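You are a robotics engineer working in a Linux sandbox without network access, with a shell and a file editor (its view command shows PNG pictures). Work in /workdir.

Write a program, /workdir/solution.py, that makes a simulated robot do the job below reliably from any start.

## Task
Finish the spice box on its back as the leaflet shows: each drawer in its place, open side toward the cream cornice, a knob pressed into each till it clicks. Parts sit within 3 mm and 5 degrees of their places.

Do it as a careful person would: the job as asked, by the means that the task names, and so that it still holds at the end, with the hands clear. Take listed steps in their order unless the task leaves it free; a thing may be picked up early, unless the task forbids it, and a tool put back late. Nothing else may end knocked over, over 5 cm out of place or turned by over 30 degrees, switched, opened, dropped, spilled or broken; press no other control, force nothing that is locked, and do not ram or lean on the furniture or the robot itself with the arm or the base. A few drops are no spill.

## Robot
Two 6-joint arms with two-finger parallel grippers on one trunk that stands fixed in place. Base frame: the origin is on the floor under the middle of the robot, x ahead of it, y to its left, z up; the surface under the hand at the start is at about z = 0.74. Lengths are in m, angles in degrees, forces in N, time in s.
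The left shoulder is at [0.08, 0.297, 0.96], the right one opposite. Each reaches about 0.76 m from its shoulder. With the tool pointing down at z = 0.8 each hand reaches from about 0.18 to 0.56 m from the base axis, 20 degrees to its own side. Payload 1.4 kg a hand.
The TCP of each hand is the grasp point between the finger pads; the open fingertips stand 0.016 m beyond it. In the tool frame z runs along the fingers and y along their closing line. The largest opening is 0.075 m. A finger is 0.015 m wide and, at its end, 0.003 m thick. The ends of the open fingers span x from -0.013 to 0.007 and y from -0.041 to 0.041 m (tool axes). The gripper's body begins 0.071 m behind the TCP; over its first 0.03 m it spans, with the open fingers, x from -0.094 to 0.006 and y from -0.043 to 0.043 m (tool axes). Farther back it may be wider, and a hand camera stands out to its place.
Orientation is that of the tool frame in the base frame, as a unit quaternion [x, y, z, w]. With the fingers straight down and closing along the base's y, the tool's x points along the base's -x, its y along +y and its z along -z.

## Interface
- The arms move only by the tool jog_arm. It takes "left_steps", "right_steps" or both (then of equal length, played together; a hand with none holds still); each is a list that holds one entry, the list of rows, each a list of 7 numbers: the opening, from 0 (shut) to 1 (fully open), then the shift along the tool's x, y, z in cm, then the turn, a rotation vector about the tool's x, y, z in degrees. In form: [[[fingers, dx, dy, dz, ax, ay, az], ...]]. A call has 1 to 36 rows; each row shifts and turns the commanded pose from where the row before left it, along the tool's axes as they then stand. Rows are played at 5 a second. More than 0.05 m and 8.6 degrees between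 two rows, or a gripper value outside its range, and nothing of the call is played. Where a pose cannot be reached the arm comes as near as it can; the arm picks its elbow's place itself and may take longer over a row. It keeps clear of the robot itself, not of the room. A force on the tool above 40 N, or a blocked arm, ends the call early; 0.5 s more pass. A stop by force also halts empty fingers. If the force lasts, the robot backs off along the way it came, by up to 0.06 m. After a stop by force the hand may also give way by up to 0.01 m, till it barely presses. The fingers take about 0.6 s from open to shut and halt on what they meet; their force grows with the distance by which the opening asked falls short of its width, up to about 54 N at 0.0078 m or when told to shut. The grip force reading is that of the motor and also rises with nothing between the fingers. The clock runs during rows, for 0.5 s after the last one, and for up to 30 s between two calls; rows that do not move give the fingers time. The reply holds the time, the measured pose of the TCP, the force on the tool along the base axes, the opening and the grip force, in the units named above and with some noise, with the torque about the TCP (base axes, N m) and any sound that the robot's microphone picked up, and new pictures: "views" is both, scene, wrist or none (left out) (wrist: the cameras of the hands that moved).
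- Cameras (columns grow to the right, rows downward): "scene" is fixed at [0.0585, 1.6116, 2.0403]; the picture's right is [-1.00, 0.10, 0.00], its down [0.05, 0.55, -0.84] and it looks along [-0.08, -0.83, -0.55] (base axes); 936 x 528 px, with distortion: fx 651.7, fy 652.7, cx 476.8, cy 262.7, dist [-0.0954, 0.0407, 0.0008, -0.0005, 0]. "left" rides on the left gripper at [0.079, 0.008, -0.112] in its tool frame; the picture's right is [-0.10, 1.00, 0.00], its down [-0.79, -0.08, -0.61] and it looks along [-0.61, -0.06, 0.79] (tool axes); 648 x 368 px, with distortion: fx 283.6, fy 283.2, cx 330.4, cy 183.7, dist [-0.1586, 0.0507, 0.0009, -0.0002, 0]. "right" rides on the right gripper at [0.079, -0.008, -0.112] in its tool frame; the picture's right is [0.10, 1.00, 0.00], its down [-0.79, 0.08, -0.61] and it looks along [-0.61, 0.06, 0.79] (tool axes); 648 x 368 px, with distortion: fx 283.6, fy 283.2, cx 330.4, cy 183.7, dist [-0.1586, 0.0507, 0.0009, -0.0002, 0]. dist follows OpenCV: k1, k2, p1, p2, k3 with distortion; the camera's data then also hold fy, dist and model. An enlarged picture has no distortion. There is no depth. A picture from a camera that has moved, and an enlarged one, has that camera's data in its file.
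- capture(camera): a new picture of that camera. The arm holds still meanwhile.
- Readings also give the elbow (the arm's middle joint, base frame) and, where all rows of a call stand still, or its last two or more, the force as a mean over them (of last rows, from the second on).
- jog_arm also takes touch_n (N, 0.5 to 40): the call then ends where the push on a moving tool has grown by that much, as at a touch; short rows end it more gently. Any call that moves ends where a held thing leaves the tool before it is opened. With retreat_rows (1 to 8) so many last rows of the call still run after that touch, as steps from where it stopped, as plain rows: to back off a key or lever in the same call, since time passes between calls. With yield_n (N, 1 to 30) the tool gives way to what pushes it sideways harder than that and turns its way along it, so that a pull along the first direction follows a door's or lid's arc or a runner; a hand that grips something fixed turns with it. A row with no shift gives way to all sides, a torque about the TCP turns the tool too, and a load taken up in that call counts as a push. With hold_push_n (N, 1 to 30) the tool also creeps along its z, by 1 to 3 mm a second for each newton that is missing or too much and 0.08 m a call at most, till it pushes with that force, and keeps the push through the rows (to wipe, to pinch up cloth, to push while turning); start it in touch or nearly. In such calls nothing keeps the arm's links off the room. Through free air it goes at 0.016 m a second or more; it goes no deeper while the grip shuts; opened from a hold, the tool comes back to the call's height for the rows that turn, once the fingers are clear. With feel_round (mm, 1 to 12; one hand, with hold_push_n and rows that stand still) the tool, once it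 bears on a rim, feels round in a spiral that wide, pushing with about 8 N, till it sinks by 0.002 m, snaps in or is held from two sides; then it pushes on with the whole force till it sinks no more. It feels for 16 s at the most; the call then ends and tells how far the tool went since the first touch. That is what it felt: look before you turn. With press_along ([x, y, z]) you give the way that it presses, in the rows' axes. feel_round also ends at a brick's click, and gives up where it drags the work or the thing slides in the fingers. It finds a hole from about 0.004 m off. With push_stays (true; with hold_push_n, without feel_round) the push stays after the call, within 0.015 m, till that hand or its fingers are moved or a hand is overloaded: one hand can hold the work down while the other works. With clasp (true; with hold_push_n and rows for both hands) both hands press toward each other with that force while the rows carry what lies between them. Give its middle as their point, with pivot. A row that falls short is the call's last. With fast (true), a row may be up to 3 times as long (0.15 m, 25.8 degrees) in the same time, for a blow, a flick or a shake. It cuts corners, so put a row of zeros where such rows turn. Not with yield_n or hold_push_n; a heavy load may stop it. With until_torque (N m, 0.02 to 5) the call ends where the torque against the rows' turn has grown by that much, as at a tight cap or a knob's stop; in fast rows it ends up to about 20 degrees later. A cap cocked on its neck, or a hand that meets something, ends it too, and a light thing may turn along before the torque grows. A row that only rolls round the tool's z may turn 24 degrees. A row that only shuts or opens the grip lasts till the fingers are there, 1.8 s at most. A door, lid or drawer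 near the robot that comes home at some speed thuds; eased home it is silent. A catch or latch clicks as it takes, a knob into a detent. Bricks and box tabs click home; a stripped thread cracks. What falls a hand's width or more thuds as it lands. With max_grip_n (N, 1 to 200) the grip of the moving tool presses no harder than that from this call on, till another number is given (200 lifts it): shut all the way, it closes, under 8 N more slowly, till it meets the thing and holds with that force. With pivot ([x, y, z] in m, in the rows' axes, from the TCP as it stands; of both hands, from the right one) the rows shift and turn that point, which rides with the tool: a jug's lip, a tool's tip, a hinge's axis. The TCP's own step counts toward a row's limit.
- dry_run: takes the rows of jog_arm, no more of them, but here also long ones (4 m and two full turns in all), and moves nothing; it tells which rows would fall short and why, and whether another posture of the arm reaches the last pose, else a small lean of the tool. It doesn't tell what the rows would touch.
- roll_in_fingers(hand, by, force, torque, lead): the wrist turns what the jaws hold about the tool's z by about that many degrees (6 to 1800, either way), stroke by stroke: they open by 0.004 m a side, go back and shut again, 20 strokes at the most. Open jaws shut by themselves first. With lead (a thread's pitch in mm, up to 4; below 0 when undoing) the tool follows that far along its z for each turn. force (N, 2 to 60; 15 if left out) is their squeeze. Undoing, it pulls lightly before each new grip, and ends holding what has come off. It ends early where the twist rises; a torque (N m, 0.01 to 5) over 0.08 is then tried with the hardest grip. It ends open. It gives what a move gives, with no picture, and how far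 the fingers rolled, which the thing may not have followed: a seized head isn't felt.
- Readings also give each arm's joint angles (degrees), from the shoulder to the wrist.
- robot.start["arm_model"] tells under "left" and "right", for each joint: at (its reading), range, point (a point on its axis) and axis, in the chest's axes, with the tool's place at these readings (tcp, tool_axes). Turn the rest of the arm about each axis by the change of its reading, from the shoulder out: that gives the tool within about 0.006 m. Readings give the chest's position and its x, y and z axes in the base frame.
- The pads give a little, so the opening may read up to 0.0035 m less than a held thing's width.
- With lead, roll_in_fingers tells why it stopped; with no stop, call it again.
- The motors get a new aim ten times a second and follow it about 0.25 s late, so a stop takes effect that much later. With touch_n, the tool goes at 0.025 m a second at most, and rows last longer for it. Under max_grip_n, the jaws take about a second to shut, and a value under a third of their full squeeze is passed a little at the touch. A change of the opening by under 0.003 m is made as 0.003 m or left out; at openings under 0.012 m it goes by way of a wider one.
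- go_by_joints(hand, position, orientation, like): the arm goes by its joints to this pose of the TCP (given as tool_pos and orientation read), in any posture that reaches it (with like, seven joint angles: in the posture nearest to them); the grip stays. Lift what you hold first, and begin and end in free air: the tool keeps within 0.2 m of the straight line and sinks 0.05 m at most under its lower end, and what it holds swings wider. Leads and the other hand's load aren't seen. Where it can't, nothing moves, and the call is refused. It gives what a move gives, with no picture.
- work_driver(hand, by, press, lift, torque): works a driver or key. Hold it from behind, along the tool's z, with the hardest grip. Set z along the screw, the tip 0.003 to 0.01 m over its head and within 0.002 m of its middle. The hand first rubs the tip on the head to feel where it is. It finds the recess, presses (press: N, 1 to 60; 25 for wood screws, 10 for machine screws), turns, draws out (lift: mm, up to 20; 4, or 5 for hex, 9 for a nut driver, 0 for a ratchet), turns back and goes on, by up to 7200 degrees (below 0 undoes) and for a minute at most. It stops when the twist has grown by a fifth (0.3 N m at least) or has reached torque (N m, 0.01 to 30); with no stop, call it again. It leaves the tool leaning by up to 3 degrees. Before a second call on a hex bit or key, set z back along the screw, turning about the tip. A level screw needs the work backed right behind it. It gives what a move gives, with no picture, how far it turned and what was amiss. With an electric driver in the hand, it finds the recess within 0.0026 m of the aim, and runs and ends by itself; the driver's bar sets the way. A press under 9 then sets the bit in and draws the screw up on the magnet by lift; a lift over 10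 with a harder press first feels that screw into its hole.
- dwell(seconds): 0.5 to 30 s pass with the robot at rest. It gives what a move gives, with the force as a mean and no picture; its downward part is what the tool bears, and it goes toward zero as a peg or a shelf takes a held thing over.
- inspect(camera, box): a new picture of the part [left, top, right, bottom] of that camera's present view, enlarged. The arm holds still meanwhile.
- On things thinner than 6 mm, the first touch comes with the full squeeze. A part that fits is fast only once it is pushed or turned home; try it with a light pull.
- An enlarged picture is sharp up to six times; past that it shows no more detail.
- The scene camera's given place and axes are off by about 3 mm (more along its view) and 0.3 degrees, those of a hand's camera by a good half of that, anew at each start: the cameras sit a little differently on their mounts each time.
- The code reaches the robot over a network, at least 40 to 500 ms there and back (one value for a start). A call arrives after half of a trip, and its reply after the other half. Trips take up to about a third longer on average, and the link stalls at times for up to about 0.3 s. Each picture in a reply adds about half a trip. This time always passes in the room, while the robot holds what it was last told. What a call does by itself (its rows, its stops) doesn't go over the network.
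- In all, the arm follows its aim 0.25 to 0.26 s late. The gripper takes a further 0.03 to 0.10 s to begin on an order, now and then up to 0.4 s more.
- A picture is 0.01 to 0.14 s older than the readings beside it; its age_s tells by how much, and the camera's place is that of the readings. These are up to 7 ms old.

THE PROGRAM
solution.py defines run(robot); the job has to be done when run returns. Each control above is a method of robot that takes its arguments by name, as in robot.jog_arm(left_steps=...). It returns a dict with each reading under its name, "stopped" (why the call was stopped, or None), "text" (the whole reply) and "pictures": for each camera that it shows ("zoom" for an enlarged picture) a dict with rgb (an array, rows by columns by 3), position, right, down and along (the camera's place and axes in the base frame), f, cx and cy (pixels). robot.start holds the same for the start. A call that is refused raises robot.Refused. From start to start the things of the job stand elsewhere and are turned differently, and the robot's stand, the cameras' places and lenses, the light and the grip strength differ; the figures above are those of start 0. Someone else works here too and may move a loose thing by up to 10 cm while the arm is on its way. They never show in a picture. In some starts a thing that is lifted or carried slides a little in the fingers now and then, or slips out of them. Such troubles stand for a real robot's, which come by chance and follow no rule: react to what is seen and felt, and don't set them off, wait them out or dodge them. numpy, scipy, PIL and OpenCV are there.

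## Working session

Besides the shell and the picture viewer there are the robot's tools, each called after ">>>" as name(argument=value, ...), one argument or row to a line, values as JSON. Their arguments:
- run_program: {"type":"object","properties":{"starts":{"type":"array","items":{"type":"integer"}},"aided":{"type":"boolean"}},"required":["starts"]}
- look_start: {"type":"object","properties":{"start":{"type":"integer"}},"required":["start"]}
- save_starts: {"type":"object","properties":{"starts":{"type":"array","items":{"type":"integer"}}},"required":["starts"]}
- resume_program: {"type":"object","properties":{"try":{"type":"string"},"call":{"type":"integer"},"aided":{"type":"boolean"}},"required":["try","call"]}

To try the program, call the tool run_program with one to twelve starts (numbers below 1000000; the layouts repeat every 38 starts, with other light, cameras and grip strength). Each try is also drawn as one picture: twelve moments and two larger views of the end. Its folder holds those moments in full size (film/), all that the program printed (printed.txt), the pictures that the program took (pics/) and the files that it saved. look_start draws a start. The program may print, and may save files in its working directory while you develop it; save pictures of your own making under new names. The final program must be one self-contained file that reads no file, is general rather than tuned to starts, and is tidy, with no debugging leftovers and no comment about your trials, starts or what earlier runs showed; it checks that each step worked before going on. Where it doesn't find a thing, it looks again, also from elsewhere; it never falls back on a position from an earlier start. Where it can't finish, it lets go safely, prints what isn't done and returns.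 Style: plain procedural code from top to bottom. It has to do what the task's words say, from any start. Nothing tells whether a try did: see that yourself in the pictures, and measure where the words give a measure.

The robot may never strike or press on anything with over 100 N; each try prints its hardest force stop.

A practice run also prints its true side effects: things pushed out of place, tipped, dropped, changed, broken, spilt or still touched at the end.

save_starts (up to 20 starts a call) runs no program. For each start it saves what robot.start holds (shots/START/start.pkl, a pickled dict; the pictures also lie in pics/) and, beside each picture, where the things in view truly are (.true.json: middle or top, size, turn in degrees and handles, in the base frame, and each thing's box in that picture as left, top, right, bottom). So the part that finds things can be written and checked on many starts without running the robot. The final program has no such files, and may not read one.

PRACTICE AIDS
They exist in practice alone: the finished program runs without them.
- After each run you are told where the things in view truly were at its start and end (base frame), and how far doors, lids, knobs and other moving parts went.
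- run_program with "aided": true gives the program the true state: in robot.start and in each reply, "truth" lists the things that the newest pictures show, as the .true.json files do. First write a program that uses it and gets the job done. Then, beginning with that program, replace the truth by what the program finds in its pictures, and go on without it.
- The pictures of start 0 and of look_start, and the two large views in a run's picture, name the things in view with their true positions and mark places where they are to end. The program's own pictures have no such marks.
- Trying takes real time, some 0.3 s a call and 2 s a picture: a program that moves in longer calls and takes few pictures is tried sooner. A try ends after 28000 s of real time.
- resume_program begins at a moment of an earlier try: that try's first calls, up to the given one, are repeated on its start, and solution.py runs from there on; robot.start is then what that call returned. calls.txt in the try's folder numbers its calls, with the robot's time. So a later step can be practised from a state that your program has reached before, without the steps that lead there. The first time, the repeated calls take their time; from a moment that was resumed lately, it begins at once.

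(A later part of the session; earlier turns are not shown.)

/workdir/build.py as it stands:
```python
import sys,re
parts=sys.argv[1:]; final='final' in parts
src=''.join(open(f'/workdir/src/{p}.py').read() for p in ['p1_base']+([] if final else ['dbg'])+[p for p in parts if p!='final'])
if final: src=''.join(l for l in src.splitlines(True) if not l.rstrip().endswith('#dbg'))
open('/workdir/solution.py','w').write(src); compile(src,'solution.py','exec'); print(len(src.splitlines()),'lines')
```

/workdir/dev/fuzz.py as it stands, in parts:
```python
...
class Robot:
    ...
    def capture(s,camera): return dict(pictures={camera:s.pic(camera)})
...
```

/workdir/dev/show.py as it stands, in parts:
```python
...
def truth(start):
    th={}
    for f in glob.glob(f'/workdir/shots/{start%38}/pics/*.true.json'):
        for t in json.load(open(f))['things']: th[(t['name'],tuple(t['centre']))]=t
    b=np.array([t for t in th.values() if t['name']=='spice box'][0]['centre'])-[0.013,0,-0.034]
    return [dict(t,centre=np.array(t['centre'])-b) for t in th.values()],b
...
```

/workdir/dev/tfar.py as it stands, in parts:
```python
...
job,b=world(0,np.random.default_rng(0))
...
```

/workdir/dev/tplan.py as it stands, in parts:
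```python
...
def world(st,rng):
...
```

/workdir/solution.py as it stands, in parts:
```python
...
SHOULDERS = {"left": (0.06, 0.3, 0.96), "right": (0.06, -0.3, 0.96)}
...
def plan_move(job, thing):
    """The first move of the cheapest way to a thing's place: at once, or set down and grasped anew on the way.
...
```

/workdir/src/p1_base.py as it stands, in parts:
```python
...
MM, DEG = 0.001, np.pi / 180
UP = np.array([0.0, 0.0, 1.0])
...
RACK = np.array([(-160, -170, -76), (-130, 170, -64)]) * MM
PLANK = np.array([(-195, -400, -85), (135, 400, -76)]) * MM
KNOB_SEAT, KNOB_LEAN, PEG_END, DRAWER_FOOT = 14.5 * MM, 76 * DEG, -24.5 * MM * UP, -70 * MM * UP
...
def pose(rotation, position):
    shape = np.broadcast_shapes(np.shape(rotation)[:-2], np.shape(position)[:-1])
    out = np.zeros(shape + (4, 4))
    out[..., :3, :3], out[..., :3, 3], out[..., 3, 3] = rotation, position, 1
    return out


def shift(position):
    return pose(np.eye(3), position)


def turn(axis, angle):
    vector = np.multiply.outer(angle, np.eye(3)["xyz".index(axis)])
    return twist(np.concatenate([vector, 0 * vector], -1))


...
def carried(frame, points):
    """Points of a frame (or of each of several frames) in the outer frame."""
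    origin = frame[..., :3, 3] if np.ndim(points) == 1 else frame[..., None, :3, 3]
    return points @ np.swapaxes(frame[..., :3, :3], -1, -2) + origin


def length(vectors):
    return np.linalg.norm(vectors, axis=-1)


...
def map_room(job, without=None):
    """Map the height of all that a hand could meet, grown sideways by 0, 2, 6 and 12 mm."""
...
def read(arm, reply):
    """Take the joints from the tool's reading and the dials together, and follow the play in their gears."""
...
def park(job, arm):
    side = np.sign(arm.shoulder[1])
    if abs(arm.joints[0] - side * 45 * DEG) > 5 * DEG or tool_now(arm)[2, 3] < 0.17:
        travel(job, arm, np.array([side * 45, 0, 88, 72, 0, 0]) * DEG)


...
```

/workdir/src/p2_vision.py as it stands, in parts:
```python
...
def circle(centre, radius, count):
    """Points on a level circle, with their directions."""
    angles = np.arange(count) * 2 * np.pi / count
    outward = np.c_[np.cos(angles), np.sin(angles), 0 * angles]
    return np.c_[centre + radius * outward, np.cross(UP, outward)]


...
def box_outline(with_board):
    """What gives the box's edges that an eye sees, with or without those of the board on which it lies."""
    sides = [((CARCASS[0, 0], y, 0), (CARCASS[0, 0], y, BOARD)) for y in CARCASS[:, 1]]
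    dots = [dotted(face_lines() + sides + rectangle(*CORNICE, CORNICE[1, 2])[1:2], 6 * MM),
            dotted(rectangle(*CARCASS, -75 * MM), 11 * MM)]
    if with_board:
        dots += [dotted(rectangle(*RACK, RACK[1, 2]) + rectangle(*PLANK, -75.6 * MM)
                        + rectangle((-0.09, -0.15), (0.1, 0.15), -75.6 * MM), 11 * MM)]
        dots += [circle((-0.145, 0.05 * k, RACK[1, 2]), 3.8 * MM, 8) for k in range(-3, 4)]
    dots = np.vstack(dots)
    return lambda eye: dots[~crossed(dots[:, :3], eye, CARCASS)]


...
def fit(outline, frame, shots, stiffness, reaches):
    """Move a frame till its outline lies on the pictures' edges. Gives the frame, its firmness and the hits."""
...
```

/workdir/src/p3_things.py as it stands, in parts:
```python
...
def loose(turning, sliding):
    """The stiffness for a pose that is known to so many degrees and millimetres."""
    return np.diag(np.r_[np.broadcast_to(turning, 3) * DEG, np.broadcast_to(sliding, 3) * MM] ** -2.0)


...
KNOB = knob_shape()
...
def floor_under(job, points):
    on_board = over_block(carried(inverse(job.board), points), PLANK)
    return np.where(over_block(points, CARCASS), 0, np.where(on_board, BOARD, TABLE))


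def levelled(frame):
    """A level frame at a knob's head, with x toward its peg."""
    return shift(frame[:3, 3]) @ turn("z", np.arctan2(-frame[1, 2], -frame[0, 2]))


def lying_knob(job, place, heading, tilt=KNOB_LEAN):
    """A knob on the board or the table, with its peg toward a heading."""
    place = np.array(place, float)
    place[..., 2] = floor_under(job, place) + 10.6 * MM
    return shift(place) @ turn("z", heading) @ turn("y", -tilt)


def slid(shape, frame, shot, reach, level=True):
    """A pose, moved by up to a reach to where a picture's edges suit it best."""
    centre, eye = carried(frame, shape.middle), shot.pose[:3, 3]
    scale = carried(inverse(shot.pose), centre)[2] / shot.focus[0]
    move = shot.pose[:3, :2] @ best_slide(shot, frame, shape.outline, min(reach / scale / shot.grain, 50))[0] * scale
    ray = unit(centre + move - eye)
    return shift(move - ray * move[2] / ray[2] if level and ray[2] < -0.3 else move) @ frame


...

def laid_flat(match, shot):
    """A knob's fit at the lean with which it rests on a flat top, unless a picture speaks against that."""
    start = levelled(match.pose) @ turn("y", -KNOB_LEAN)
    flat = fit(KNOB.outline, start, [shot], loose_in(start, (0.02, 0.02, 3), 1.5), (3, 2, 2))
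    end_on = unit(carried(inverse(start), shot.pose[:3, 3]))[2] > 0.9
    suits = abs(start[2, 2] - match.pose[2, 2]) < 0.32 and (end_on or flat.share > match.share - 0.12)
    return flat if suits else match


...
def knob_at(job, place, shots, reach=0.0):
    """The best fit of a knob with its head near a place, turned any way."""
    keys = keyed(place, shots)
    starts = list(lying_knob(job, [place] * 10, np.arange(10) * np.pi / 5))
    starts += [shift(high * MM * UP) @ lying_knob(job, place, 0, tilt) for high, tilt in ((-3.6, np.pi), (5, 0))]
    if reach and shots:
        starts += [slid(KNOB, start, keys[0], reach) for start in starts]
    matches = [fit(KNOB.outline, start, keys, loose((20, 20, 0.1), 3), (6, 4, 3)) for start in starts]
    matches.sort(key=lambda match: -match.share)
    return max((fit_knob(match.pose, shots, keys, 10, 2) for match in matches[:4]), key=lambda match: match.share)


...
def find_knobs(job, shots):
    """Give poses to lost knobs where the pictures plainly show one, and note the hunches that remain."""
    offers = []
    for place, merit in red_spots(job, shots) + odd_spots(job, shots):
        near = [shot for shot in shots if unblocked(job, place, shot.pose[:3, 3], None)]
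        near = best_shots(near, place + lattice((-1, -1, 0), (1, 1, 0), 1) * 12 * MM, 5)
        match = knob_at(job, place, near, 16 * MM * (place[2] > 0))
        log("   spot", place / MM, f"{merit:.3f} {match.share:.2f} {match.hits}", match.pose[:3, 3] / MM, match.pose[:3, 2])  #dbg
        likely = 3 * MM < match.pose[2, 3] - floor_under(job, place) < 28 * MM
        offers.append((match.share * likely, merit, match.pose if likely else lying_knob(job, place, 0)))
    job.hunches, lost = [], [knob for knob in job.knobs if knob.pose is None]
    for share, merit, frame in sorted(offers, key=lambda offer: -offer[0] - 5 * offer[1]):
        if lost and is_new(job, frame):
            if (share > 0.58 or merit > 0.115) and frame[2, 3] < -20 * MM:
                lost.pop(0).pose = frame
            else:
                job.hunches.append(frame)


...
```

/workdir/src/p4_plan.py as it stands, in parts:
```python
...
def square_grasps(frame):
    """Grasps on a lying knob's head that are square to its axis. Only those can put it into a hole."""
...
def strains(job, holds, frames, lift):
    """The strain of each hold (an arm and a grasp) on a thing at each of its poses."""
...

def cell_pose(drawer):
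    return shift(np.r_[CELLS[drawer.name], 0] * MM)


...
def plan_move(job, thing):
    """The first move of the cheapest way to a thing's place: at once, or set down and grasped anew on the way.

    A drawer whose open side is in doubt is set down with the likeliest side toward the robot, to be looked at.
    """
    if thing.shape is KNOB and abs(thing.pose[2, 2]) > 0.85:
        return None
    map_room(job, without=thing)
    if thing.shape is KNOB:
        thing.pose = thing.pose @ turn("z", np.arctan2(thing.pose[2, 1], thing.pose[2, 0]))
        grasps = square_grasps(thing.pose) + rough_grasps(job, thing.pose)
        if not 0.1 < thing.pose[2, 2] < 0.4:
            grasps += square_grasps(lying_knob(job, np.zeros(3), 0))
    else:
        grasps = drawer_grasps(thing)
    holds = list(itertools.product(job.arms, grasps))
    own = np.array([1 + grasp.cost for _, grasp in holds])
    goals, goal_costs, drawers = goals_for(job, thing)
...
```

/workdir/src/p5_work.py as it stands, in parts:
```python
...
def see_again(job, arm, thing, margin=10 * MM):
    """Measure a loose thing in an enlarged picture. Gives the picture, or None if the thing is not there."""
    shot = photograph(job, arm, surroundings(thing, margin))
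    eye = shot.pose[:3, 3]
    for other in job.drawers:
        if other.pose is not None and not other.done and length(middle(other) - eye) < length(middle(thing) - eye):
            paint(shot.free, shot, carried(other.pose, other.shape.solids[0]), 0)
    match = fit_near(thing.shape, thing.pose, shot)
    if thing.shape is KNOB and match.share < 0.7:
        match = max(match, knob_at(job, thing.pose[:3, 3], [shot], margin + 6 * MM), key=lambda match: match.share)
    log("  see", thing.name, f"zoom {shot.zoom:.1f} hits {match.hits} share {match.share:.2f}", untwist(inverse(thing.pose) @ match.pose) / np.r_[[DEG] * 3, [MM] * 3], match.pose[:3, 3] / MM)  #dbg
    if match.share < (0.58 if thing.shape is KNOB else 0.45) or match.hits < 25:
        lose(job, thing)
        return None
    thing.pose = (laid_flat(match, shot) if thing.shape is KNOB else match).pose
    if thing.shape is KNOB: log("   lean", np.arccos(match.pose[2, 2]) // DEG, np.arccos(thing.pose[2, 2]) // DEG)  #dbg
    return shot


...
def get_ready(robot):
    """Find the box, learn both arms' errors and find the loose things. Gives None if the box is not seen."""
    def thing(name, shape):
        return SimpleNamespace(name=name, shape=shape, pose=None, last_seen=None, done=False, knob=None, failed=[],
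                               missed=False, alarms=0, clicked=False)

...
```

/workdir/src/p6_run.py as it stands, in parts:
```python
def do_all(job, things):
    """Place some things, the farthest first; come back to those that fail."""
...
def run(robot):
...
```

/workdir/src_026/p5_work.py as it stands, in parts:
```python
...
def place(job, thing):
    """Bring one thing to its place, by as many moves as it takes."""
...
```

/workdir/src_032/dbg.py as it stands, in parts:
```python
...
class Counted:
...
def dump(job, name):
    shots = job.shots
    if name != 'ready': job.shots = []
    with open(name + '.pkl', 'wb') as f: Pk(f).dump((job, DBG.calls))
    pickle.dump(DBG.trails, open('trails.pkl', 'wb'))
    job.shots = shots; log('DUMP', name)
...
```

```bash
cd /workdir; diff -rq src src_032; python3 - <<'E'
import glob,re
def sub(old,new):
    fs=[f for f in glob.glob('src/p[1-6]_*.py') if old in open(f).read()]
    assert len(fs)==1,(fs,old)
    s=open(fs[0]).read(); assert s.count(old)==1,old
    open(fs[0],'w').write(s.replace(old,new))
sub('''PLANK = np.array(''','''RACK_HOLES = np.array([(-145, 50 * k, -64) for k in range(-3, 4)]) * MM
PLANK = np.array(''')
sub('''[circle((-0.145, 0.05 * k, RACK[1, 2]), 3.8 * MM, 8) for k in range(-3, 4)]''','''[circle(hole, 3.8 * MM, 8) for hole in RACK_HOLES]''')
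sub('''def slid(shape, frame, shot, reach, level=True):''','''def rack_seats(job, place, reach):
    """The poses of knobs that stand in those of the rack's holes that lie within a reach of a place."""
    heads = carried(job.board, RACK_HOLES + KNOB_SEAT * UP)
    return [shift(head) for head in heads if length((head - place)[:2]) < reach]


def in_rack(job, frame):
    return bool(frame[2, 2] > 0.85 and rack_seats(job, frame[:3, 3], 9 * MM))


def slid(shape, frame, shot, reach, level=True):''')
sub('''def laid_flat(match, shot):
    """A knob's fit at the lean with which it rests on a flat top, unless a picture speaks against that."""
''','''def at_rest(job, match, shot):
    """A knob's fit as it stands in the rack or leans on a flat top, unless a picture speaks against both."""
    ray = match.pose[:3, 3] - shot.pose[:3, 3]
    to_rack = shift(ray * (RACK[1, 2] + KNOB_SEAT - match.pose[2, 3]) / ray[2])
    if match.pose[2, 3] < -20 * MM and in_rack(job, to_rack @ match.pose):
        return fit(KNOB.outline, to_rack @ levelled(match.pose), [shot], loose(0.02, (1.5, 1.5, 0.1)), (3, 2, 2))
''')
sub('''(laid_flat(match, shot) if''','''(at_rest(job, match, shot) if''')
sub('''((-3.6, np.pi), (5, 0))]
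''','''((-3.6, np.pi), (5, 0))]
    starts += rack_seats(job, place, 25 * MM)
''')
sub('''floor_under(job, place) < 28 * MM''','''floor_under(job, place) < 30 * MM''')
sub('''    if thing.shape is KNOB and abs(thing.pose[2, 2]) > 0.85:
        return None
    map_room(job, without=thing)
    if thing.shape is KNOB:
''','''    if thing.shape is KNOB and abs(thing.pose[2, 2]) > 0.85 and not in_rack(job, thing.pose):
        return None
    map_room(job, without=thing)
    if thing.shape is KNOB and in_rack(job, thing.pose):
        grasps = square_grasps(lying_knob(job, np.zeros(3), 0))
        thing.pose = easiest_spin(job, thing.pose, grasps)
    elif thing.shape is KNOB:
''')
sub('''def cell_pose(drawer):''','''def easiest_spin(job, frame, grasps):
    """A standing knob's frame, spun about its axis till the most of some grasps are easy."""
    frames = frame @ turn("z", (np.arange(0, 360, 8) + job.random.uniform(0, 8)) * DEG)
    costs = strains(job, list(itertools.product(job.arms, grasps)), frames, 40 * MM)
    return frames[np.exp(-3 * costs).sum(0).argmax()]


def cell_pose(drawer):''')
E
cat src/p6_run.py | tail -32; ls src; sed -n 1,40p dev/tfar.py; python3 - <<'E'
import glob,json
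for d in sorted(glob.glob('/workdir/shots/*'),key=lambda s:int(s.split('/')[-1])):
    seen=set()
    for f in glob.glob(d+'/pics/*.true.json'):
        t=json.load(open(f))
        for th in (t if isinstance(t,list) else next(v for v in t.values() if isinstance(v,list))):
            if 'knob' in th['name']: seen.add(tuple(th['middle']))
    o=[m for m in seen if m[2]>0.76]
    if o: print(d,o)
E
```

```text
def do_all(job, things):
    """Place some things, the farthest first; come back to those that fail."""
    for _ in range(3):
        left = [thing for thing in things if not thing.done]
        while left:
            left.sort(key=lambda thing: np.inf if thing.pose is None else -thing.pose[0, 3] * (thing.shape is KNOB))
            thing = left.pop(0)
            thing.done = bring_home(job, thing)
            log("RESULT", thing.name, thing.done, DBG.t)  #dbg
            dump(job, f"d{DBG.calls}")  #dbg


def run(robot):
    robot = Counted(robot)  #dbg
    job = get_ready(robot)
    if job is None:
        print("Nothing is done: the spice box was not found.")
        return
    dump(job, "ready")  #dbg
    job.shots = []  #dbg
    do_all(job, job.drawers)
    do_all(job, job.knobs[:sum(drawer.done for drawer in job.drawers)])
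    park(job, job.active)
    for drawer in job.drawers:
        if not drawer.done or drawer.knob is None:
            print(f"Not done: the {drawer.name} drawer", "has no knob." if drawer.done else "is not in its place.")
        elif not drawer.clicked:
            print(f"Not done: the {drawer.name} drawer's knob stands in its hole, but no click was heard.")
    import resource; print(DBG.calls, DBG.t, resource.getrusage(0).ru_maxrss // 1000, "MB", round(time.process_time()), "s cpu")  #dbg
dbg.py
p1_base.py
p2_vision.py
p3_things.py
p4_plan.py
p5_work.py
p6_run.py
t_feel.py
t_ilc.py
t_knob.py
t_meas.py
t_probe.py
t_res.py
t_run.py
t_step.py
t_survey.py
t_tilt.py
from tplan import *
job,b=world(0,np.random.default_rng(0))
for d in job.drawers: d.pose=cell_pose(d); d.done=True
k=max(job.knobs,key=lambda k:k.pose[0,3]); print(k.pose[:3,3],b)
for a in job.arms: a.errors[3]=0
map_room(job,without=k)
R=Rotation.random(300000,random_state=1).as_matrix(); R=R[R[:,2,2]<-0.2]
for x in (0.16,0.17,0.18,0.19,0.20):
  for arm in job.arms:
    for opening,pad in ((30*MM,PAD),(0,np.array([-2.5,0,13])*MM)):
        T=pose(R,(x,0.0,TABLE+0.011))@shift(-pad)
        j,room=joints_for(arm,T); ok=room>0
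        tips,rest=hand_points(opening)
        idx=np.nonzero(ok)[0]
        idx=idx[headroom(job.heights[0],T[idx],tips)>-1*MM]; idx=idx[headroom(job.heights[1],T[idx],rest)>2*MM]
        s=f'{x} {arm.name} open {opening} reach {ok.sum()} free {len(idx)}'
        if len(idx):
            i=idx[room[idx].argmax()]; s+=f' room {room[i]/DEG:.1f} tilt {tilt_of(T[i]):.0f} side {np.arcsin(T[i][2,1])/DEG:.0f} {j[i]/DEG}'
            i=idx[abs(T[idx,2,1]).argmin()]; s+=f' | least side {np.arcsin(T[i][2,1])/DEG:.0f}'
        print(s)Traceback (most recent call last):
  File "<stdin>", line 7, in <module>
KeyError: 'middle'
```

```bash
cd /workdir; python3 - <<'E'
s=open('src/p6_run.py').read()
s=s[:s.index('def run(robot):')]+'''def run(robot):
    robot = Counted(robot)
    job = get_ready(robot)
    dump(job, "ready")
    for k in job.knobs: log('knob', None if k.pose is None else (k.pose[:3, 3] / MM, k.pose[:3, 2]))
    for h in job.hunches: log('hunch', h[:3, 3] / MM, h[:3, 2])
    loose_one = [k for k in job.knobs if k.pose is not None and length(k.pose[:2, 3] - (-0.145, -0.15)) < 0.03] or [job.knobs[-1]]
    others = [k for k in job.knobs if k is not loose_one[0]]
    for d in job.drawers:
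        d.pose, d.done = cell_pose(d), True
        if d.name != 'purple':
            d.knob, d.clicked = others.pop(), True
            d.knob.pose, d.knob.done = shift(KNOB_SEAT * UP) @ d.pose, True
    map_room(job)
    do_all(job, job.knobs)
    park(job, job.active)
    print([(d.name, d.knob is not None, d.clicked) for d in job.drawers], DBG.calls, DBG.t)
'''
open('src/t_rack.py','w').write(s)
E
bash b.sh t_rack; grep -n "#dbg" src/p[345]*.py | cut -c1-170; sed -n 1,30p dev/tplan.py
```

```text
2407 lines
src/p3_things.py:186:            log("  found", drawer.name, f"{_:.2f}", place / MM)  #dbg
src/p3_things.py:205:                if drawer.missed and not over_block(middle(drawer), CARCASS): log("  MISSED", drawer.name, getattr(shot, 'id', 0))  #dbg
src/p3_things.py:254:    log("  sides", drawer.name, best, beliefs(drawer))  #dbg
src/p3_things.py:431:        log("   spot", place / MM, f"{merit:.3f} {match.share:.2f} {match.hits}", match.pose[:3, 3] / MM, match.pose[:3, 2])  #dbg
src/p3_things.py:462:    log("  leaflet", np.max(merit / total), untwist(job.leaflet) * 1000)  #dbg
src/p5_work.py:26:    log("  LOST", thing.name)  #dbg
src/p5_work.py:69:    log("  see", thing.name, f"zoom {shot.zoom:.1f} hits {match.hits} share {match.share:.2f}", untwist(inverse(thing.pose) @ match.pose) / np.r_[[DEG] 
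src/p5_work.py:74:    if thing.shape is KNOB: log("   lean", np.arccos(match.pose[2, 2]) // DEG, np.arccos(thing.pose[2, 2]) // DEG)  #dbg
src/p5_work.py:247:    log("  take", arrived, arm.opening / MM, untwist(inverse(tool) @ tool_now(arm)) / np.r_[[DEG] * 3, [MM] * 3])  #dbg
src/p5_work.py:288:    log("  held", hold.thing.name, f"zoom {shot.zoom:.1f} hits {match.hits} share {match.share:.2f} of {len(matches)}", untwist(inverse(shot.tool @ hol
src/p5_work.py:350:    log("NUDGE", thing.name, arm.name, carried(start, FINGERTIP) / MM, carried(end, FINGERTIP) / MM, start[:3, 2])  #dbg
src/p5_work.py:448:            log("  lowered", way, height, untwist(miss)[:3] / DEG, (carried(miss, toe) - toe) / MM, arm.force)  #dbg
src/p5_work.py:470:            log("  no entry", costs, carried(hand, PAD) / MM)  #dbg
src/p5_work.py:480:        log("  dipped", (carried(tool_now(arm), tip) - cell[:3, 3] - toes[best] * (1, 1, 0)) / MM)  #dbg
src/p5_work.py:520:            log("  press", force, (carried(tool_now(arm), FINGERTIP) - carried(tool, FINGERTIP)) / MM, arm.force)  #dbg
src/p5_work.py:541:    log("  in cell", f"share {match.share:.2f} {match.hits} even {shades.std():.2f} unlike {unlike:.2f}", (inverse(cell) @ match.pose)[:3, 3] / MM)  #d
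src/p5_work.py:590:    log("  hole", f"{match.share:.2f} {match.hits}", move / MM)  #dbg
src/p5_work.py:612:                log("  no entry")  #dbg
src/p5_work.py:618:        log("  peg", (along, across), (carried(tool_now(arm), tip) - hole[:3, 3]) / MM, arm.force)  #dbg
src/p5_work.py:693:        log("MOVE", thing.name, arm.name, f"cost {move.cost:.2f}", "to", move.drawer and move.drawer.name, thing.pose[:3, 3] / MM, move.target[:3, 3] /
from show import *
DBG.file=sys.stdout
def world(st,rng):
    th,b=truth(st); start=pickle.load(open(f'/workdir/shots/{st}/start.pkl','rb'))
    job=SimpleNamespace(arms=[new_arm(n,start) for n in SHOULDERS],surveyed=True,random=np.random.default_rng(0),leaflet=shift((0.225,0.05,TABLE)),knobs=[],drawers=[],board=np.eye(4),hunches=[])
    for a in job.arms: a.root=shift(a.shoulder-b+(0.002,0,-0.003)); a.errors[:6]=rng.normal(size=6)*ERROR_SPREAD[:6]*0.8; a.body=shift(-b+(0.002,0,-0.001))
    for n,(x,y) in CELLS.items():
        t=[t for t in th if n in t['name']][0]; F=shift(t['centre'])@turn('z',(t['yaw']+90)*DEG)
        if t['tilt']>45: F=F@turn('y',np.pi/2*np.sign(F[1,0]*t['centre'][1]))
        else: F=shift(t['centre'])@turn('x',-np.sign(t['centre'][1])*t['tilt']*DEG)@turn('z',(t['yaw']+90)*DEG)
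        job.drawers.append(SimpleNamespace(name=n,shape=NARROW if x>0 else WIDE,pose=F@shift((0,0,.035)),done=False,failed=[],knob=None))
    for t in th:
        if 'knob' in t['name']:
            F=shift(t['centre'])@turn('z',(t['yaw']+rng.choice([147,213])+180)*DEG)@turn('y',-t['tilt']*DEG)@shift((0,0,.009))
            if t['tilt']==76: F[2,3]=floor_under(job,F[:3,3])+0.0108
            job.knobs.append(SimpleNamespace(name='k',shape=KNOB,pose=F,done=False,failed=[]))
    return job,b
def tilt_of(T): return np.arccos(-T[2,2])/DEG
if __name__=='__main__':
  for st in map(int,sys.argv[1:]):
    job,b=world(st%38,np.random.default_rng(st)); line=f'{st} {b[0]:.3f} {b[1]:.3f}'; t0=time.time()
    for th in job.drawers+sorted(job.knobs,key=lambda k:-k.pose[0,3]):
        line+=' '+th.name[:2]+':'
        for _ in range(7):
            m=plan_move(job,th)
            if m is None:
                p=plan_nudge(job,th)
                if p is None: line+=f'NONE{(th.pose[:2,3]/MM).round()}'; break
                d=(p[1][1]-p[1][0])[:3,3]*0.8; line+=f'N{p[0].name[0]}{(th.pose[:2,3]/MM).round()}{(d[:2]/MM).round()}'
                th.pose=lying_knob(job,th.pose[:3,3]+d,job.random.uniform(0,6.3)) if th.shape is KNOB else shift(d)@th.pose; map_room(job); continue
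```

>>> resume_program(
  try="034_start33",
  call=659,
)

```text
start 33: the program crashed; ended at 1633 s after 0 calls; force stops 0; side effects: none; picture: runs/035_start33/film.png
truly, at the start (base frame, m): blue spice drawer middle [0.528, -0.209, 0.784], turned -138.0 degrees; teal spice drawer middle [0.4, 0.252, 0.784], turned -18.0 degrees; green spice drawer middle [0.306, -0.37, 0.784], turned -99.0 degrees; yellow spice drawer middle [0.481, 0.321, 0.784], turned 14.0 degrees; purple spice drawer middle [0.345, -0.153, 0.784], turned 176.0 degrees; orange spice drawer middle [0.252, 0.237, 0.784], turned -6.0 degrees; cream spice drawer middle [0.495, 0.234, 0.784], turned 103.0 degrees; wooden peg knob middle [0.281, 0.305, 0.758], turned 61.0 degrees; wooden peg knob middle [0.32, 0.189, 0.758], turned 19.0 degrees; wooden peg knob middle [0.27, -0.128, 0.766], turned -91.0 degrees; wooden peg knob middle [0.306, -0.274, 0.758], turned 84.0 degrees; wooden peg knob middle [0.258, -0.331, 0.758], turned -38.0 degrees; wooden peg knob middle [0.337, -0.318, 0.758], turned -148.0 degrees; wooden peg knob middle [0.46, -0.127, 0.758], turned -32.0 degrees; spice box middle [0.428, 0.022, 0.791], turned -90.0 degrees; spice box work board middle [0.385, 0.022, 0.75], turned -90.0 degrees
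truly, at the end (base frame, m): blue spice drawer middle [0.441, 0.104, 0.79], turned -90.0 degrees; teal spice drawer middle [0.441, 0.05, 0.79], turned -90.0 degrees; green spice drawer middle [0.441, -0.006, 0.79], turned -90.0 degrees; yellow spice drawer middle [0.442, -0.061, 0.79], turned -90.0 degrees; purple spice drawer middle [0.386, 0.096, 0.79], turned -89.0 degrees; orange spice drawer middle [0.386, 0.021, 0.79], turned -90.0 degrees; cream spice drawer middle [0.387, -0.051, 0.79], turned -90.0 degrees; wooden peg knob middle [0.387, -0.051, 0.831], turned 143.0 degrees; wooden peg knob middle [0.442, -0.061, 0.831], turned -121.0 degrees; wooden peg knob middle [0.27, -0.128, 0.766], turned -91.0 degrees; wooden peg knob middle [0.441, 0.05, 0.831], turned -147.0 degrees; wooden peg knob middle [0.441, -0.006, 0.831], turned -142.0 degrees; wooden peg knob middle [0.441, 0.104, 0.831], turned -140.0 degrees
Traceback (most recent call last):
  File "solution.py", line 2393, in run
    job = get_ready(robot)
  File "solution.py", line 2346, in get_ready
    job = SimpleNamespace(robot=robot, arms=[new_arm(name, robot.start) for name in SHOULDERS], shots=[],
                                             ~~~~~~~^^^^^^^^^^^^^^^^^^^
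  File "solution.py", line 332, in new_arm
    arm.lens_bias = start["pictures"][name]["position"] - arm.shoulder - (forward(arm.joints) @ arm.mount)[:3, 3]
                    ~~~~~~~~~~~~~~~~~^^^^^^
KeyError: 'left'
```

```bash
cd /workdir; sed -n 321,350p final_032.py; sed -n 1,30p src/t_res.py; python3 - <<'E'
s=open('src/t_rack.py').read()
s=s.replace('''    job = get_ready(robot)
    dump''','''    pics = {n: robot.capture(camera=n)["pictures"][n] for n in SHOULDERS}
    robot.start = {**robot.start, "pictures": pics}
    job = get_ready(robot)
    dump''')
open('src/t_rack.py','w').write(s)
E
bash b.sh t_rack; grep -n "start\[" solution.py
```

```text
def new_arm(name, start):
    arm = SimpleNamespace(name=name, shoulder=np.array(SHOULDERS[name]), errors=USUAL_ERRORS.copy(),
                          doubt=np.diag(ERROR_SPREAD ** 2), sights=[], way=np.zeros(6), joints=None,
                          trails=USUAL_TRAILS.copy(), grip=1.0, load=np.zeros((0, 3)), snaps=0)
    read(arm, start)
    side = 1 if name == "right" else -1
    arm.mount = pose(Rotation.from_matrix([[0.0975 * side, -0.7871, -0.6091], [0.9952, 0.0771 * side, 0.0597 * side],
                                           [0, -0.612, 0.7909]]).as_matrix(), (0.079, -0.00775 * side, -0.11235))
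    arm.root = shift(arm.shoulder - (0.44, -0.06, FACE_HEIGHT))
    arm.lens_bias = start["pictures"][name]["position"] - arm.shoulder - (forward(arm.joints) @ arm.mount)[:3, 3]
    arm.aim = arm.joints.copy()
    return arm


def read(arm, reply):
    """Take the joints from the tool's reading and the dials together, and follow the play in their gears."""
    rotation = Rotation.from_quat(reply[arm.name + "_orientation"]).as_matrix()
    told = pose(rotation, np.array(reply[arm.name + "_tool_pos"]) - arm.shoulder)
    side = 1 if arm.name == "right" else -1
    dials = np.array(reply[arm.name + "_joint angles"])[[0, 1, 3, 4, 5, 6]] - (0, 0, 0, 0, 90, 0)
    dials = dials * (side, 1, 1, 1, -side, side) * DEG
    misses = untwist(inverse(told) @ forward(dials + NUDGES)) * (1, 1, 1, 15, 15, 15)
    slopes = (misses[1:] - misses[0]) / 1e-5
    joints = dials - np.linalg.solve(slopes @ slopes.T + np.eye(6), slopes @ misses[0])
    if arm.joints is not None:
        arm.way = np.clip(arm.way + (joints - arm.joints) / (0.15 * DEG), -1, 1)
    arm.joints, arm.opening, arm.time = joints, reply[arm.name + "_gripper_width"], reply["time"]
    arm.snaps += any(sound in line for line in reply["text"].splitlines() if line.startswith("heard")
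                     for sound in ("snap", "click"))



def run(robot):
    robot = Counted(robot)
    job = undump('/workdir/runs/009_start1/ready.pkl')
    job.robot = robot
    for arm in job.arms:
        read(arm, robot.start); regain_aim(job, arm)
    for drawer in job.drawers:
        ok = place(job, drawer)
        dump(job, drawer.name)
        log('RESULT', drawer.name, ok)
        if not ok: break
    park(job, job.active)
    dump(job, 'drawers')
    print(DBG.calls, DBG.t)
2409 lines
332:    arm.lens_bias = start["pictures"][name]["position"] - arm.shoulder - (forward(arm.joints) @ arm.mount)[:3, 3]
1286:    suits = abs(start[2, 2] - match.pose[2, 2]) < 0.32 and (end_on or flat.share > match.share - 0.12)
1981:    log("NUDGE", thing.name, arm.name, carried(start, FINGERTIP) / MM, carried(end, FINGERTIP) / MM, start[:3, 2])  #dbg
2351:        arm.lens = develop(arm, robot.start["pictures"][arm.name])
```

>>> resume_program(
  try="034_start33",
  call=659,
)

```text
start 33: the program ran to its end; ended at 1956 s after 119 calls; force stops 0; side effects: none; picture: runs/036_start33/film.png
truly, at the start (base frame, m): blue spice drawer middle [0.528, -0.209, 0.784], turned -138.0 degrees; teal spice drawer middle [0.4, 0.252, 0.784], turned -18.0 degrees; green spice drawer middle [0.306, -0.37, 0.784], turned -99.0 degrees; yellow spice drawer middle [0.481, 0.321, 0.784], turned 14.0 degrees; purple spice drawer middle [0.345, -0.153, 0.784], turned 176.0 degrees; orange spice drawer middle [0.252, 0.237, 0.784], turned -6.0 degrees; cream spice drawer middle [0.495, 0.234, 0.784], turned 103.0 degrees; wooden peg knob middle [0.281, 0.305, 0.758], turned 61.0 degrees; wooden peg knob middle [0.32, 0.189, 0.758], turned 19.0 degrees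; wooden peg knob middle [0.27, -0.128, 0.766], turned -91.0 degrees; wooden peg knob middle [0.306, -0.274, 0.758], turned 84.0 degrees; wooden peg knob middle [0.258, -0.331, 0.758], turned -38.0 degrees; wooden peg knob middle [0.337, -0.318, 0.758], turned -148.0 degrees; wooden peg knob middle [0.46, -0.127, 0.758], turned -32.0 degrees; spice box middle [0.428, 0.022, 0.791], turned -90.0 degrees; spice box work board middle [0.385, 0.022, 0.75], turned -90.0 degrees
truly, at the end (base frame, m): blue spice drawer middle [0.441, 0.104, 0.79], turned -90.0 degrees; teal spice drawer middle [0.441, 0.05, 0.79], turned -90.0 degrees; green spice drawer middle [0.441, -0.006, 0.79], turned -90.0 degrees; purple spice drawer middle [0.386, 0.095, 0.79], turned -90.0 degrees; orange spice drawer middle [0.386, 0.021, 0.79], turned -90.0 degrees; cream spice drawer middle [0.387, -0.051, 0.79], turned -90.0 degrees; wooden peg knob middle [0.386, 0.095, 0.831], turned -147.0 degrees; wooden peg knob middle [0.441, 0.05, 0.831], turned -147.0 degrees; wooden peg knob middle [0.441, -0.006, 0.831], turned -142.0 degrees; wooden peg knob middle [0.441, 0.104, 0.831], turned -140.0 degrees
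[('blue', True, True), ('teal', True, True), ('green', True, True), ('yellow', True, True), ('purple', True, True), ('orange', True, True), ('cream', True, True)] 119 1956.4
```

```bash
cd /workdir; cut -c1-200 runs/036_start33/log.txt | tail -75; python3 dev/where.py 036_start33 "[0.27,-0.128,0.766]" 0 2000 8 0.06 a
```

```text
[25]   trunk 10 6.0 1.2031926850378514 0.36496942245960234
[27]   anchor left hits 107 share 0.94 [-0.1  -0.04 -0.2  -2.51 -2.32 -0.48]
[29]   anchor left hits 282 share 0.75 [-0.2   0.25  0.01 -1.76 -1.84  0.28]
[31]   anchor left hits 56 share 1.00 [-0.07  0.15 -0.18 -0.37 -0.51 -0.36]
[33]   anchor left hits 11 share 0.31 [ 0.01 -0.07  0.34  0.56 -0.3   0.28]
[35]   anchor left hits 9 share 0.82 [-0.23  0.02 -0.04  0.31 -2.4   2.12]
[37]   anchor left hits 62 share 1.00 [-0.11 -0.01 -0.14  0.06 -0.09 -0.24]
[39]   anchor left hits 115 share 0.86 [ 0.   -0.16 -0.    0.14  0.47 -0.46]
[43]   find_box right [(422, 0.83), (288, 0.93), (453, 0.79), (167, 0.32), (414, 0.81), (291, 0.85)]
[43]   trunk 18 1.0 2.4362932866215705 0.5013631344139575
[45]   anchor right hits 399 share 0.76 [ 0.17 -0.47  0.18 -2.87  0.63  1.26]
[47]   anchor right hits 406 share 0.79 [ 0.06  0.55  0.16 -1.45  0.34 -1.48]
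[49]   anchor right hits 269 share 0.63 [ 0.24 -0.05  0.19 -1.27  0.97 -0.45]
[51]   anchor right hits 348 share 0.78 [-0.06  0.11  0.   -0.23 -0.54 -0.15]
[53]   anchor right hits 334 share 0.70 [-0.06 -0.15 -0.15  0.87  0.72 -0.87]
[55]   anchor right hits 444 share 0.76 [-0.    0.01  0.11 -0.68  0.23  0.18]
[57]   anchor right hits 400 share 0.77 [ 0.06 -0.11 -0.28  1.07 -0.31  0.  ]
[59]   anchor right hits 275 share 0.70 [ 0.07 -0.01 -0.01 -1.2   0.5   0.29]
[61]   anchor right hits 322 share 0.77 [-0.15  0.28  0.17 -0.22 -1.12 -1.23]
[61]   trunk 27 -2.0 2.8956570174098015 0.6516351454555989
[63]   anchor right hits 202 share 0.94 [ 0.18  0.04  0.02 -0.41  0.34  1.07]
[65]   anchor right hits 399 share 0.81 [ 0.03  0.16  0.04 -0.53  1.14  1.03]
[67]   anchor right hits 381 share 0.75 [-0.05  0.3   0.08 -1.8   1.42 -0.47]
[69]   anchor right hits 64 share 0.91 [-0.11  0.16 -0.13 -0.62 -0.27  0.31]
[71]   anchor right hits 30 share 1.00 [-0.02  0.06 -0.04 -0.55 -0.44 -0.33]
[73]   anchor right hits 46 share 0.96 [-0.07 -0.02 -0.    0.05 -0.39 -0.09]
[73]   trunk 33 -1.0 3.0455356215834617 0.7388899469971657
[73]   leaflet 0.07473792135715485 [  0.     0.   -80.   233.91 -24.   -85.  ]
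[73]    spot [-146. -150.  -66.] 0.132 0.72 308 [-145.65 -150.78  -49.28] [0.01 0.03 1.  ]
[73]    spot [-144.  150.  -66.] 0.077 0.25 122 [-140.56  159.67  -64.04] [ 0.59 -0.04  0.8 ]
[73]    spot [-144.   50.  -66.] 0.073 0.30 180 [-138.38   53.16  -67.85] [-0.25  0.93 -0.27]
[73]    spot [-144.  100.  -66.] 0.072 0.24 104 [-137.3   103.98  -62.29] [-0.09 -0.32  0.94]
[73]    spot [-144.    0.  -66.] 0.069 0.29 177 [-138.05    1.03  -67.68] [-0.4  -0.88 -0.27]
[73]    spot [-154.  170.  -66.] 0.065 0.32 124 [-151.86  163.02  -61.02] [ 0.21 -0.    0.98]
[73]    spot [-146. -102.  -66.] 0.064 0.22 125 [-150.16 -106.71  -63.05] [-0.66  0.54  0.51]
[73]    spot [-146.  -50.  -66.] 0.061 0.27 158 [-150.22  -48.23  -78.76] [0.04 0.87 0.5 ]
[73] DUMP ready
[73] knob (array([-145.65, -150.78,  -49.28]), array([0.01, 0.03, 1.  ]))
[73] knob None
[73] knob None
[73] knob None
[73] knob None
[73] knob None
[73] knob None
[73] hunch [-138.38   53.16  -67.85] [-0.25  0.93 -0.27]
[73] hunch [-151.86  163.02  -61.02] [ 0.21 -0.    0.98]
[73] hunch [-140.56  159.67  -64.04] [ 0.59 -0.04  0.8 ]
[73] hunch [-138.05    1.03  -67.68] [-0.4  -0.88 -0.27]
[73] hunch [-137.3   103.98  -62.29] [-0.09 -0.32  0.94]
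[73] hunch [-150.16 -106.71  -63.05] [-0.66  0.54  0.51]
[73] hunch [-146.   -50.   -65.4] [-0.97  0.    0.24]
[73] MOVE knob right cost 1.30 to purple [-145.65 -150.78  -49.28] [-27.5   73.33  14.5 ] tilt 38.0 40.0 True 1784.1
[75]   see knob zoom 2.8 hits 95 share 0.73 [ 0.97  1.79 -0.01 -0.38  1.72  1.44] [-144.07 -149.93  -47.87]
[75]    lean 0.0 0.0
[79]   settle 2 [ 0.12  0.25 -0.   -1.13  0.42 -0.66]
[84]   settle 4 [ 0.1   0.32  0.01 -0.75  0.29 -0.88]
[85]   take True 19.0 [ 0.23  0.18 -0.19 -0.27 -0.58 -1.06]
[88]   anchor right hits 135 share 0.58 [-0.08  0.03  0.13 -0.45 -1.15  0.25]
[89]   held knob zoom 3.4 hits 69 share 0.83 of 1 [-0.87  0.35  0.01  2.7  -0.38  1.66]
[89]   hole 0.92 87 [-0.5   0.61  0.34]
[94]   settle 4 [-0.02 -0.24  0.07 -0.48 -0.37 -2.57]
[95]   held knob zoom 3.4 hits 70 share 0.86 of 1 [-0.1  -0.15  0.   -0.31  0.27  0.16]
[95]   hole 0.92 84 [-0.41  0.5   0.27]
[99]   settle 4 [ 0.07 -0.46 -0.02  0.33  0.45  0.16]
[101]   peg (0, 0) [-1.25 -1.39 -9.42] [-0.7 -2.5  5.7]
[107]   see knob zoom 3.7 hits 67 share 1.00 [ 2.77 -0.3  -0.01 -1.5  -0.52  3.04] [-29.    72.81  17.54]
[107]    lean 2.0 2.0
[110]   anchor right hits 188 share 0.77 [ 0.11  0.24  0.19 -0.46 -0.05  0.32]
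[112]   settle 1 [ 0.12  0.16 -0.05  0.08 -0.78 -0.88]
[114]    ! right None heard: snap
[114]   press 16 [-1.06 -0.86 -5.63] [-2.7 -2.4 17.5]
[118]   see knob zoom 3.3 hits 66 share 0.89 [ 1.98  0.76 -0.   -0.18 -0.51  1.69] [-27.68  72.82  16.19]
[118]    lean 2.0 2.0
[118] RESULT knob True 1950.3
[118] DUMP d118
18
```

View /workdir/v/a.png

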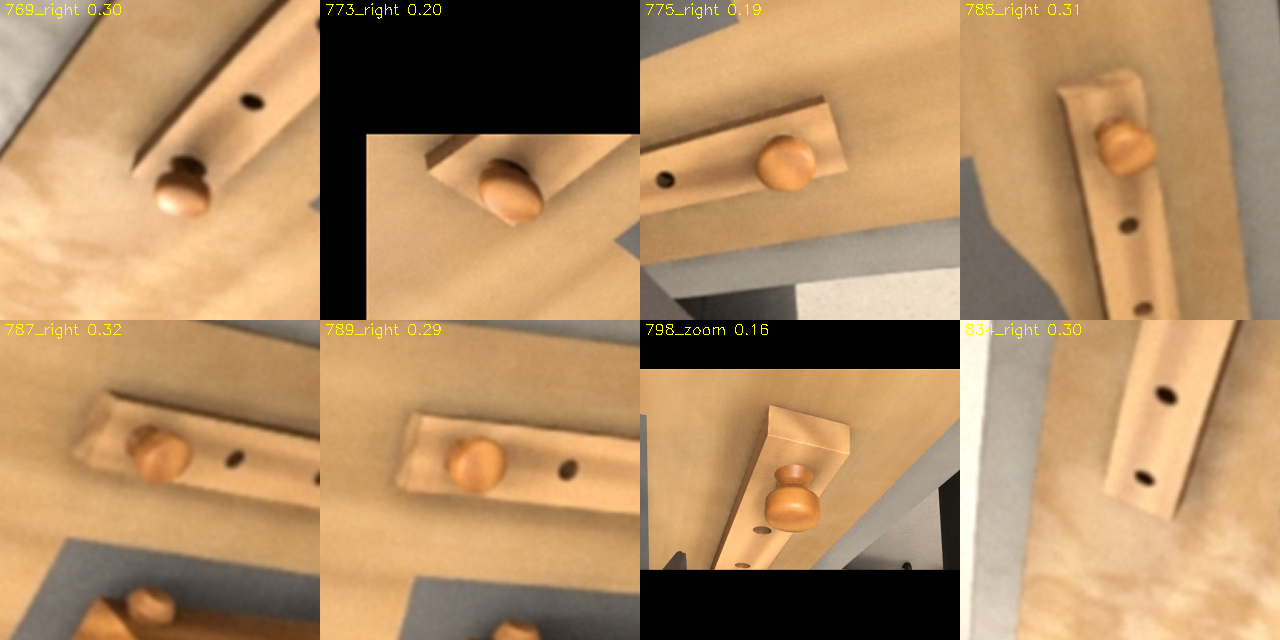

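```bash
cd /workdir/dev; cat > track.py <<'E'
from tplan import *
import io
DBG.file=io.StringIO()
best={}
for st in range(26):
    th,b=truth(st); best.setdefault((round(b[0],2),round(b[1],2)),st)
ks=sorted(best); print(ks)
part=int(sys.argv[1])
for key in ([ks[0],ks[-1]],[ks[1],ks[len(ks)//2]])[part]:
    st=best[key]; line=f'{st} {key}'
    for h,bare in ((0,'purple'),(3,'blue'),(6,'yellow'),(4,'cream')):
        job,b=world(st,np.random.default_rng(st))
        for d in job.drawers: d.pose=cell_pose(d); d.done=True; d.knob=None if d.name==bare else 1
        k=job.knobs[0]; job.knobs=[k]; k.pose=shift(RACK_HOLES[h]+KNOB_SEAT*UP); map_room(job)
        m=plan_move(job,k)
        line+=f' | {h} '+('NONE' if m is None else f'{m.hold[0].name} {m.cost:.1f} {m.drawer and m.drawer.name}')
    print(line,flush=True)
E
(timeout 80 python3 track.py 0 & timeout 80 python3 track.py 1; wait); cd /workdir; python3 build.py p2_vision p3_things p4_plan p5_work p6_run final; python3 dev/lint.py; diff final_032.py solution.py; ls runs | sed 's/.*start//' | python3 -c "
import sys,collections
s=[int(x) for x in sys.stdin if x.strip().isdigit()]
c=collections.Counter(x%38 for x in s); print(sorted(set(s))); print('never run',[k for k in range(38) if k not in c]); print(sorted(c.items()))"
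```

```text
[(np.float64(0.36), np.float64(-0.18)), (np.float64(0.36), np.float64(-0.03)), (np.float64(0.42), np.float64(-0.18)), (np.float64(0.42), np.float64(-0.08)), (np.float64(0.42), np.float64(-0.03)), (np.float64(0.42), np.float64(0.02)), (np.float64(0.46), np.float64(-0.18)), (np.float64(0.46), np.float64(-0.08)), (np.float64(0.46), np.float64(-0.03)), (np.float64(0.46), np.float64(0.02)), (np.float64(0.52), np.float64(-0.03)), (np.float64(0.52), np.float64(0.02))]
19 (np.float64(0.36), np.float64(-0.03)) | 0 right 1.4 purple | 3 left 1.3 blue | 6 left 1.1 yellow | 4 right 1.5 cream
[(np.float64(0.36), np.float64(-0.18)), (np.float64(0.36), np.float64(-0.03)), (np.float64(0.42), np.float64(-0.18)), (np.float64(0.42), np.float64(-0.08)), (np.float64(0.42), np.float64(-0.03)), (np.float64(0.42), np.float64(0.02)), (np.float64(0.46), np.float64(-0.18)), (np.float64(0.46), np.float64(-0.08)), (np.float64(0.46), np.float64(-0.03)), (np.float64(0.46), np.float64(0.02)), (np.float64(0.52), np.float64(-0.03)), (np.float64(0.52), np.float64(0.02))]
4 (np.float64(0.36), np.float64(-0.18)) | 0 right 2.3 None | 3 left 1.2 blue | 6 left 1.1 yellow | 4 left 1.3 cream
7 (np.float64(0.46), np.float64(-0.18)) | 0 right 1.3 purple | 3 left 1.0 blue | 6 right 1.2 yellow | 4 right 1.3 cream
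14 (np.float64(0.52), np.float64(0.02)) | 0 left 1.3 purple | 3 left 1.0 blue | 6 right 1.0 yellow | 4 right 1.3 cream
2325 lines
shadow k in genexpr
unused local step in lattice
shadow k in genexpr
shadow k in genexpr
unused local back in error_slopes
unused local opening in hand_parts
unused local side in hand_parts
shadow k in headroom
shadow k in play
shadow k in travel
unused local ring in rectangle
shadow k in rectangle
shadow k in genexpr
shadow k in genexpr
shadow k in genexpr
unused local points in best_shots
shadow k in best_shots
shadow k in drawer_guesses
unused local frame in side_grids
unused local y in side_grids
unused local z in side_grids
shadow k in judge_sides
unused local place in rack_seats
unused local reach in rack_seats
unused local grid in odd_spots
unused local inward in find_leaflet
unused local points in find_leaflet
unused local tool in square_grasps
shadow k in rough_grasps
shadow k in strains
unused local spins in goals_for
shadow k in goals_for
unused local arm in plan_move
shadow k in plan_move
unused local eye in lambda
shadow k in genexpr
unused local eye in lambda
unused local thing in get_ready
unused globals {'run'}
27a28
> RACK_HOLES = np.array([(-145, 50 * k, -64) for k in range(-3, 4)]) * MM
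623c624
<         dots += [circle((-0.145, 0.05 * k, RACK[1, 2]), 3.8 * MM, 8) for k in range(-3, 4)]
---
>         dots += [circle(hole, 3.8 * MM, 8) for hole in RACK_HOLES]
1191a1193,1202
> def rack_seats(job, place, reach):
>     """The poses of knobs that stand in those of the rack's holes that lie within a reach of a place."""
>     heads = carried(job.board, RACK_HOLES + KNOB_SEAT * UP)
>     return [shift(head) for head in heads if length((head - place)[:2]) < reach]
> 
> 
> def in_rack(job, frame):
>     return bool(frame[2, 2] > 0.85 and rack_seats(job, frame[:3, 3], 9 * MM))
> 
> 
1207,1208c1218,1223
< def laid_flat(match, shot):
<     """A knob's fit at the lean with which it rests on a flat top, unless a picture speaks against that."""
---
> def at_rest(job, match, shot):
>     """A knob's fit as it stands in the rack or leans on a flat top, unless a picture speaks against both."""
>     ray = match.pose[:3, 3] - shot.pose[:3, 3]
>     to_rack = shift(ray * (RACK[1, 2] + KNOB_SEAT - match.pose[2, 3]) / ray[2])
>     if match.pose[2, 3] < -20 * MM and in_rack(job, to_rack @ match.pose):
>         return fit(KNOB.outline, to_rack @ levelled(match.pose), [shot], loose(0.02, (1.5, 1.5, 0.1)), (3, 2, 2))
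1225a1241
>     starts += rack_seats(job, place, 25 * MM)
1276c1292
<         likely = 3 * MM < match.pose[2, 3] - floor_under(job, place) < 28 * MM
---
>         likely = 3 * MM < match.pose[2, 3] - floor_under(job, place) < 30 * MM
1420a1437,1443
> def easiest_spin(job, frame, grasps):
>     """A standing knob's frame, spun about its axis till the most of some grasps are easy."""
>     frames = frame @ turn("z", (np.arange(0, 360, 8) + job.random.uniform(0, 8)) * DEG)
>     costs = strains(job, list(itertools.product(job.arms, grasps)), frames, 40 * MM)
>     return frames[np.exp(-3 * costs).sum(0).argmax()]
> 
> 
1463c1486
<     if thing.shape is KNOB and abs(thing.pose[2, 2]) > 0.85:
---
>     if thing.shape is KNOB and abs(thing.pose[2, 2]) > 0.85 and not in_rack(job, thing.pose):
1466c1489,1492
<     if thing.shape is KNOB:
---
>     if thing.shape is KNOB and in_rack(job, thing.pose):
>         grasps = square_grasps(lying_knob(job, np.zeros(3), 0))
>         thing.pose = easiest_spin(job, thing.pose, grasps)
>     elif thing.shape is KNOB:
1615c1641
<     thing.pose = (laid_flat(match, shot) if thing.shape is KNOB else match).pose
---
>     thing.pose = (at_rest(job, match, shot) if thing.shape is KNOB else match).pose
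[0, 1, 2, 3, 4, 5, 6, 7, 8, 9, 10, 11, 12, 13, 14, 15, 16, 17, 18, 19, 20, 21, 22, 23, 24, 25, 26, 27, 28, 29, 30, 31, 32, 33, 34, 35, 36, 37, 39, 40, 41, 42, 43, 44, 45, 47, 48, 49, 54, 57, 76, 78, 80, 82, 83, 114, 118]
never run []
[(0, 6), (1, 18), (2, 6), (3, 4), (4, 5), (5, 6), (6, 3), (7, 4), (8, 2), (9, 2), (10, 2), (11, 2), (12, 1), (13, 4), (14, 1), (15, 1), (16, 2), (17, 1), (18, 2), (19, 6), (20, 1), (21, 2), (22, 1), (23, 1), (24, 2), (25, 1), (26, 1), (27, 1), (28, 1), (29, 1), (30, 1), (31, 1), (32, 1), (33, 3), (34, 1), (35, 1), (36, 1), (37, 1)]
```

```bash
cd /workdir; cp solution.py final_037.py; cp -r src src_037; grep -c "dbg\|log(" solution.py; awk 'length>120' solution.py | wc -l
```

```text
5
0
```

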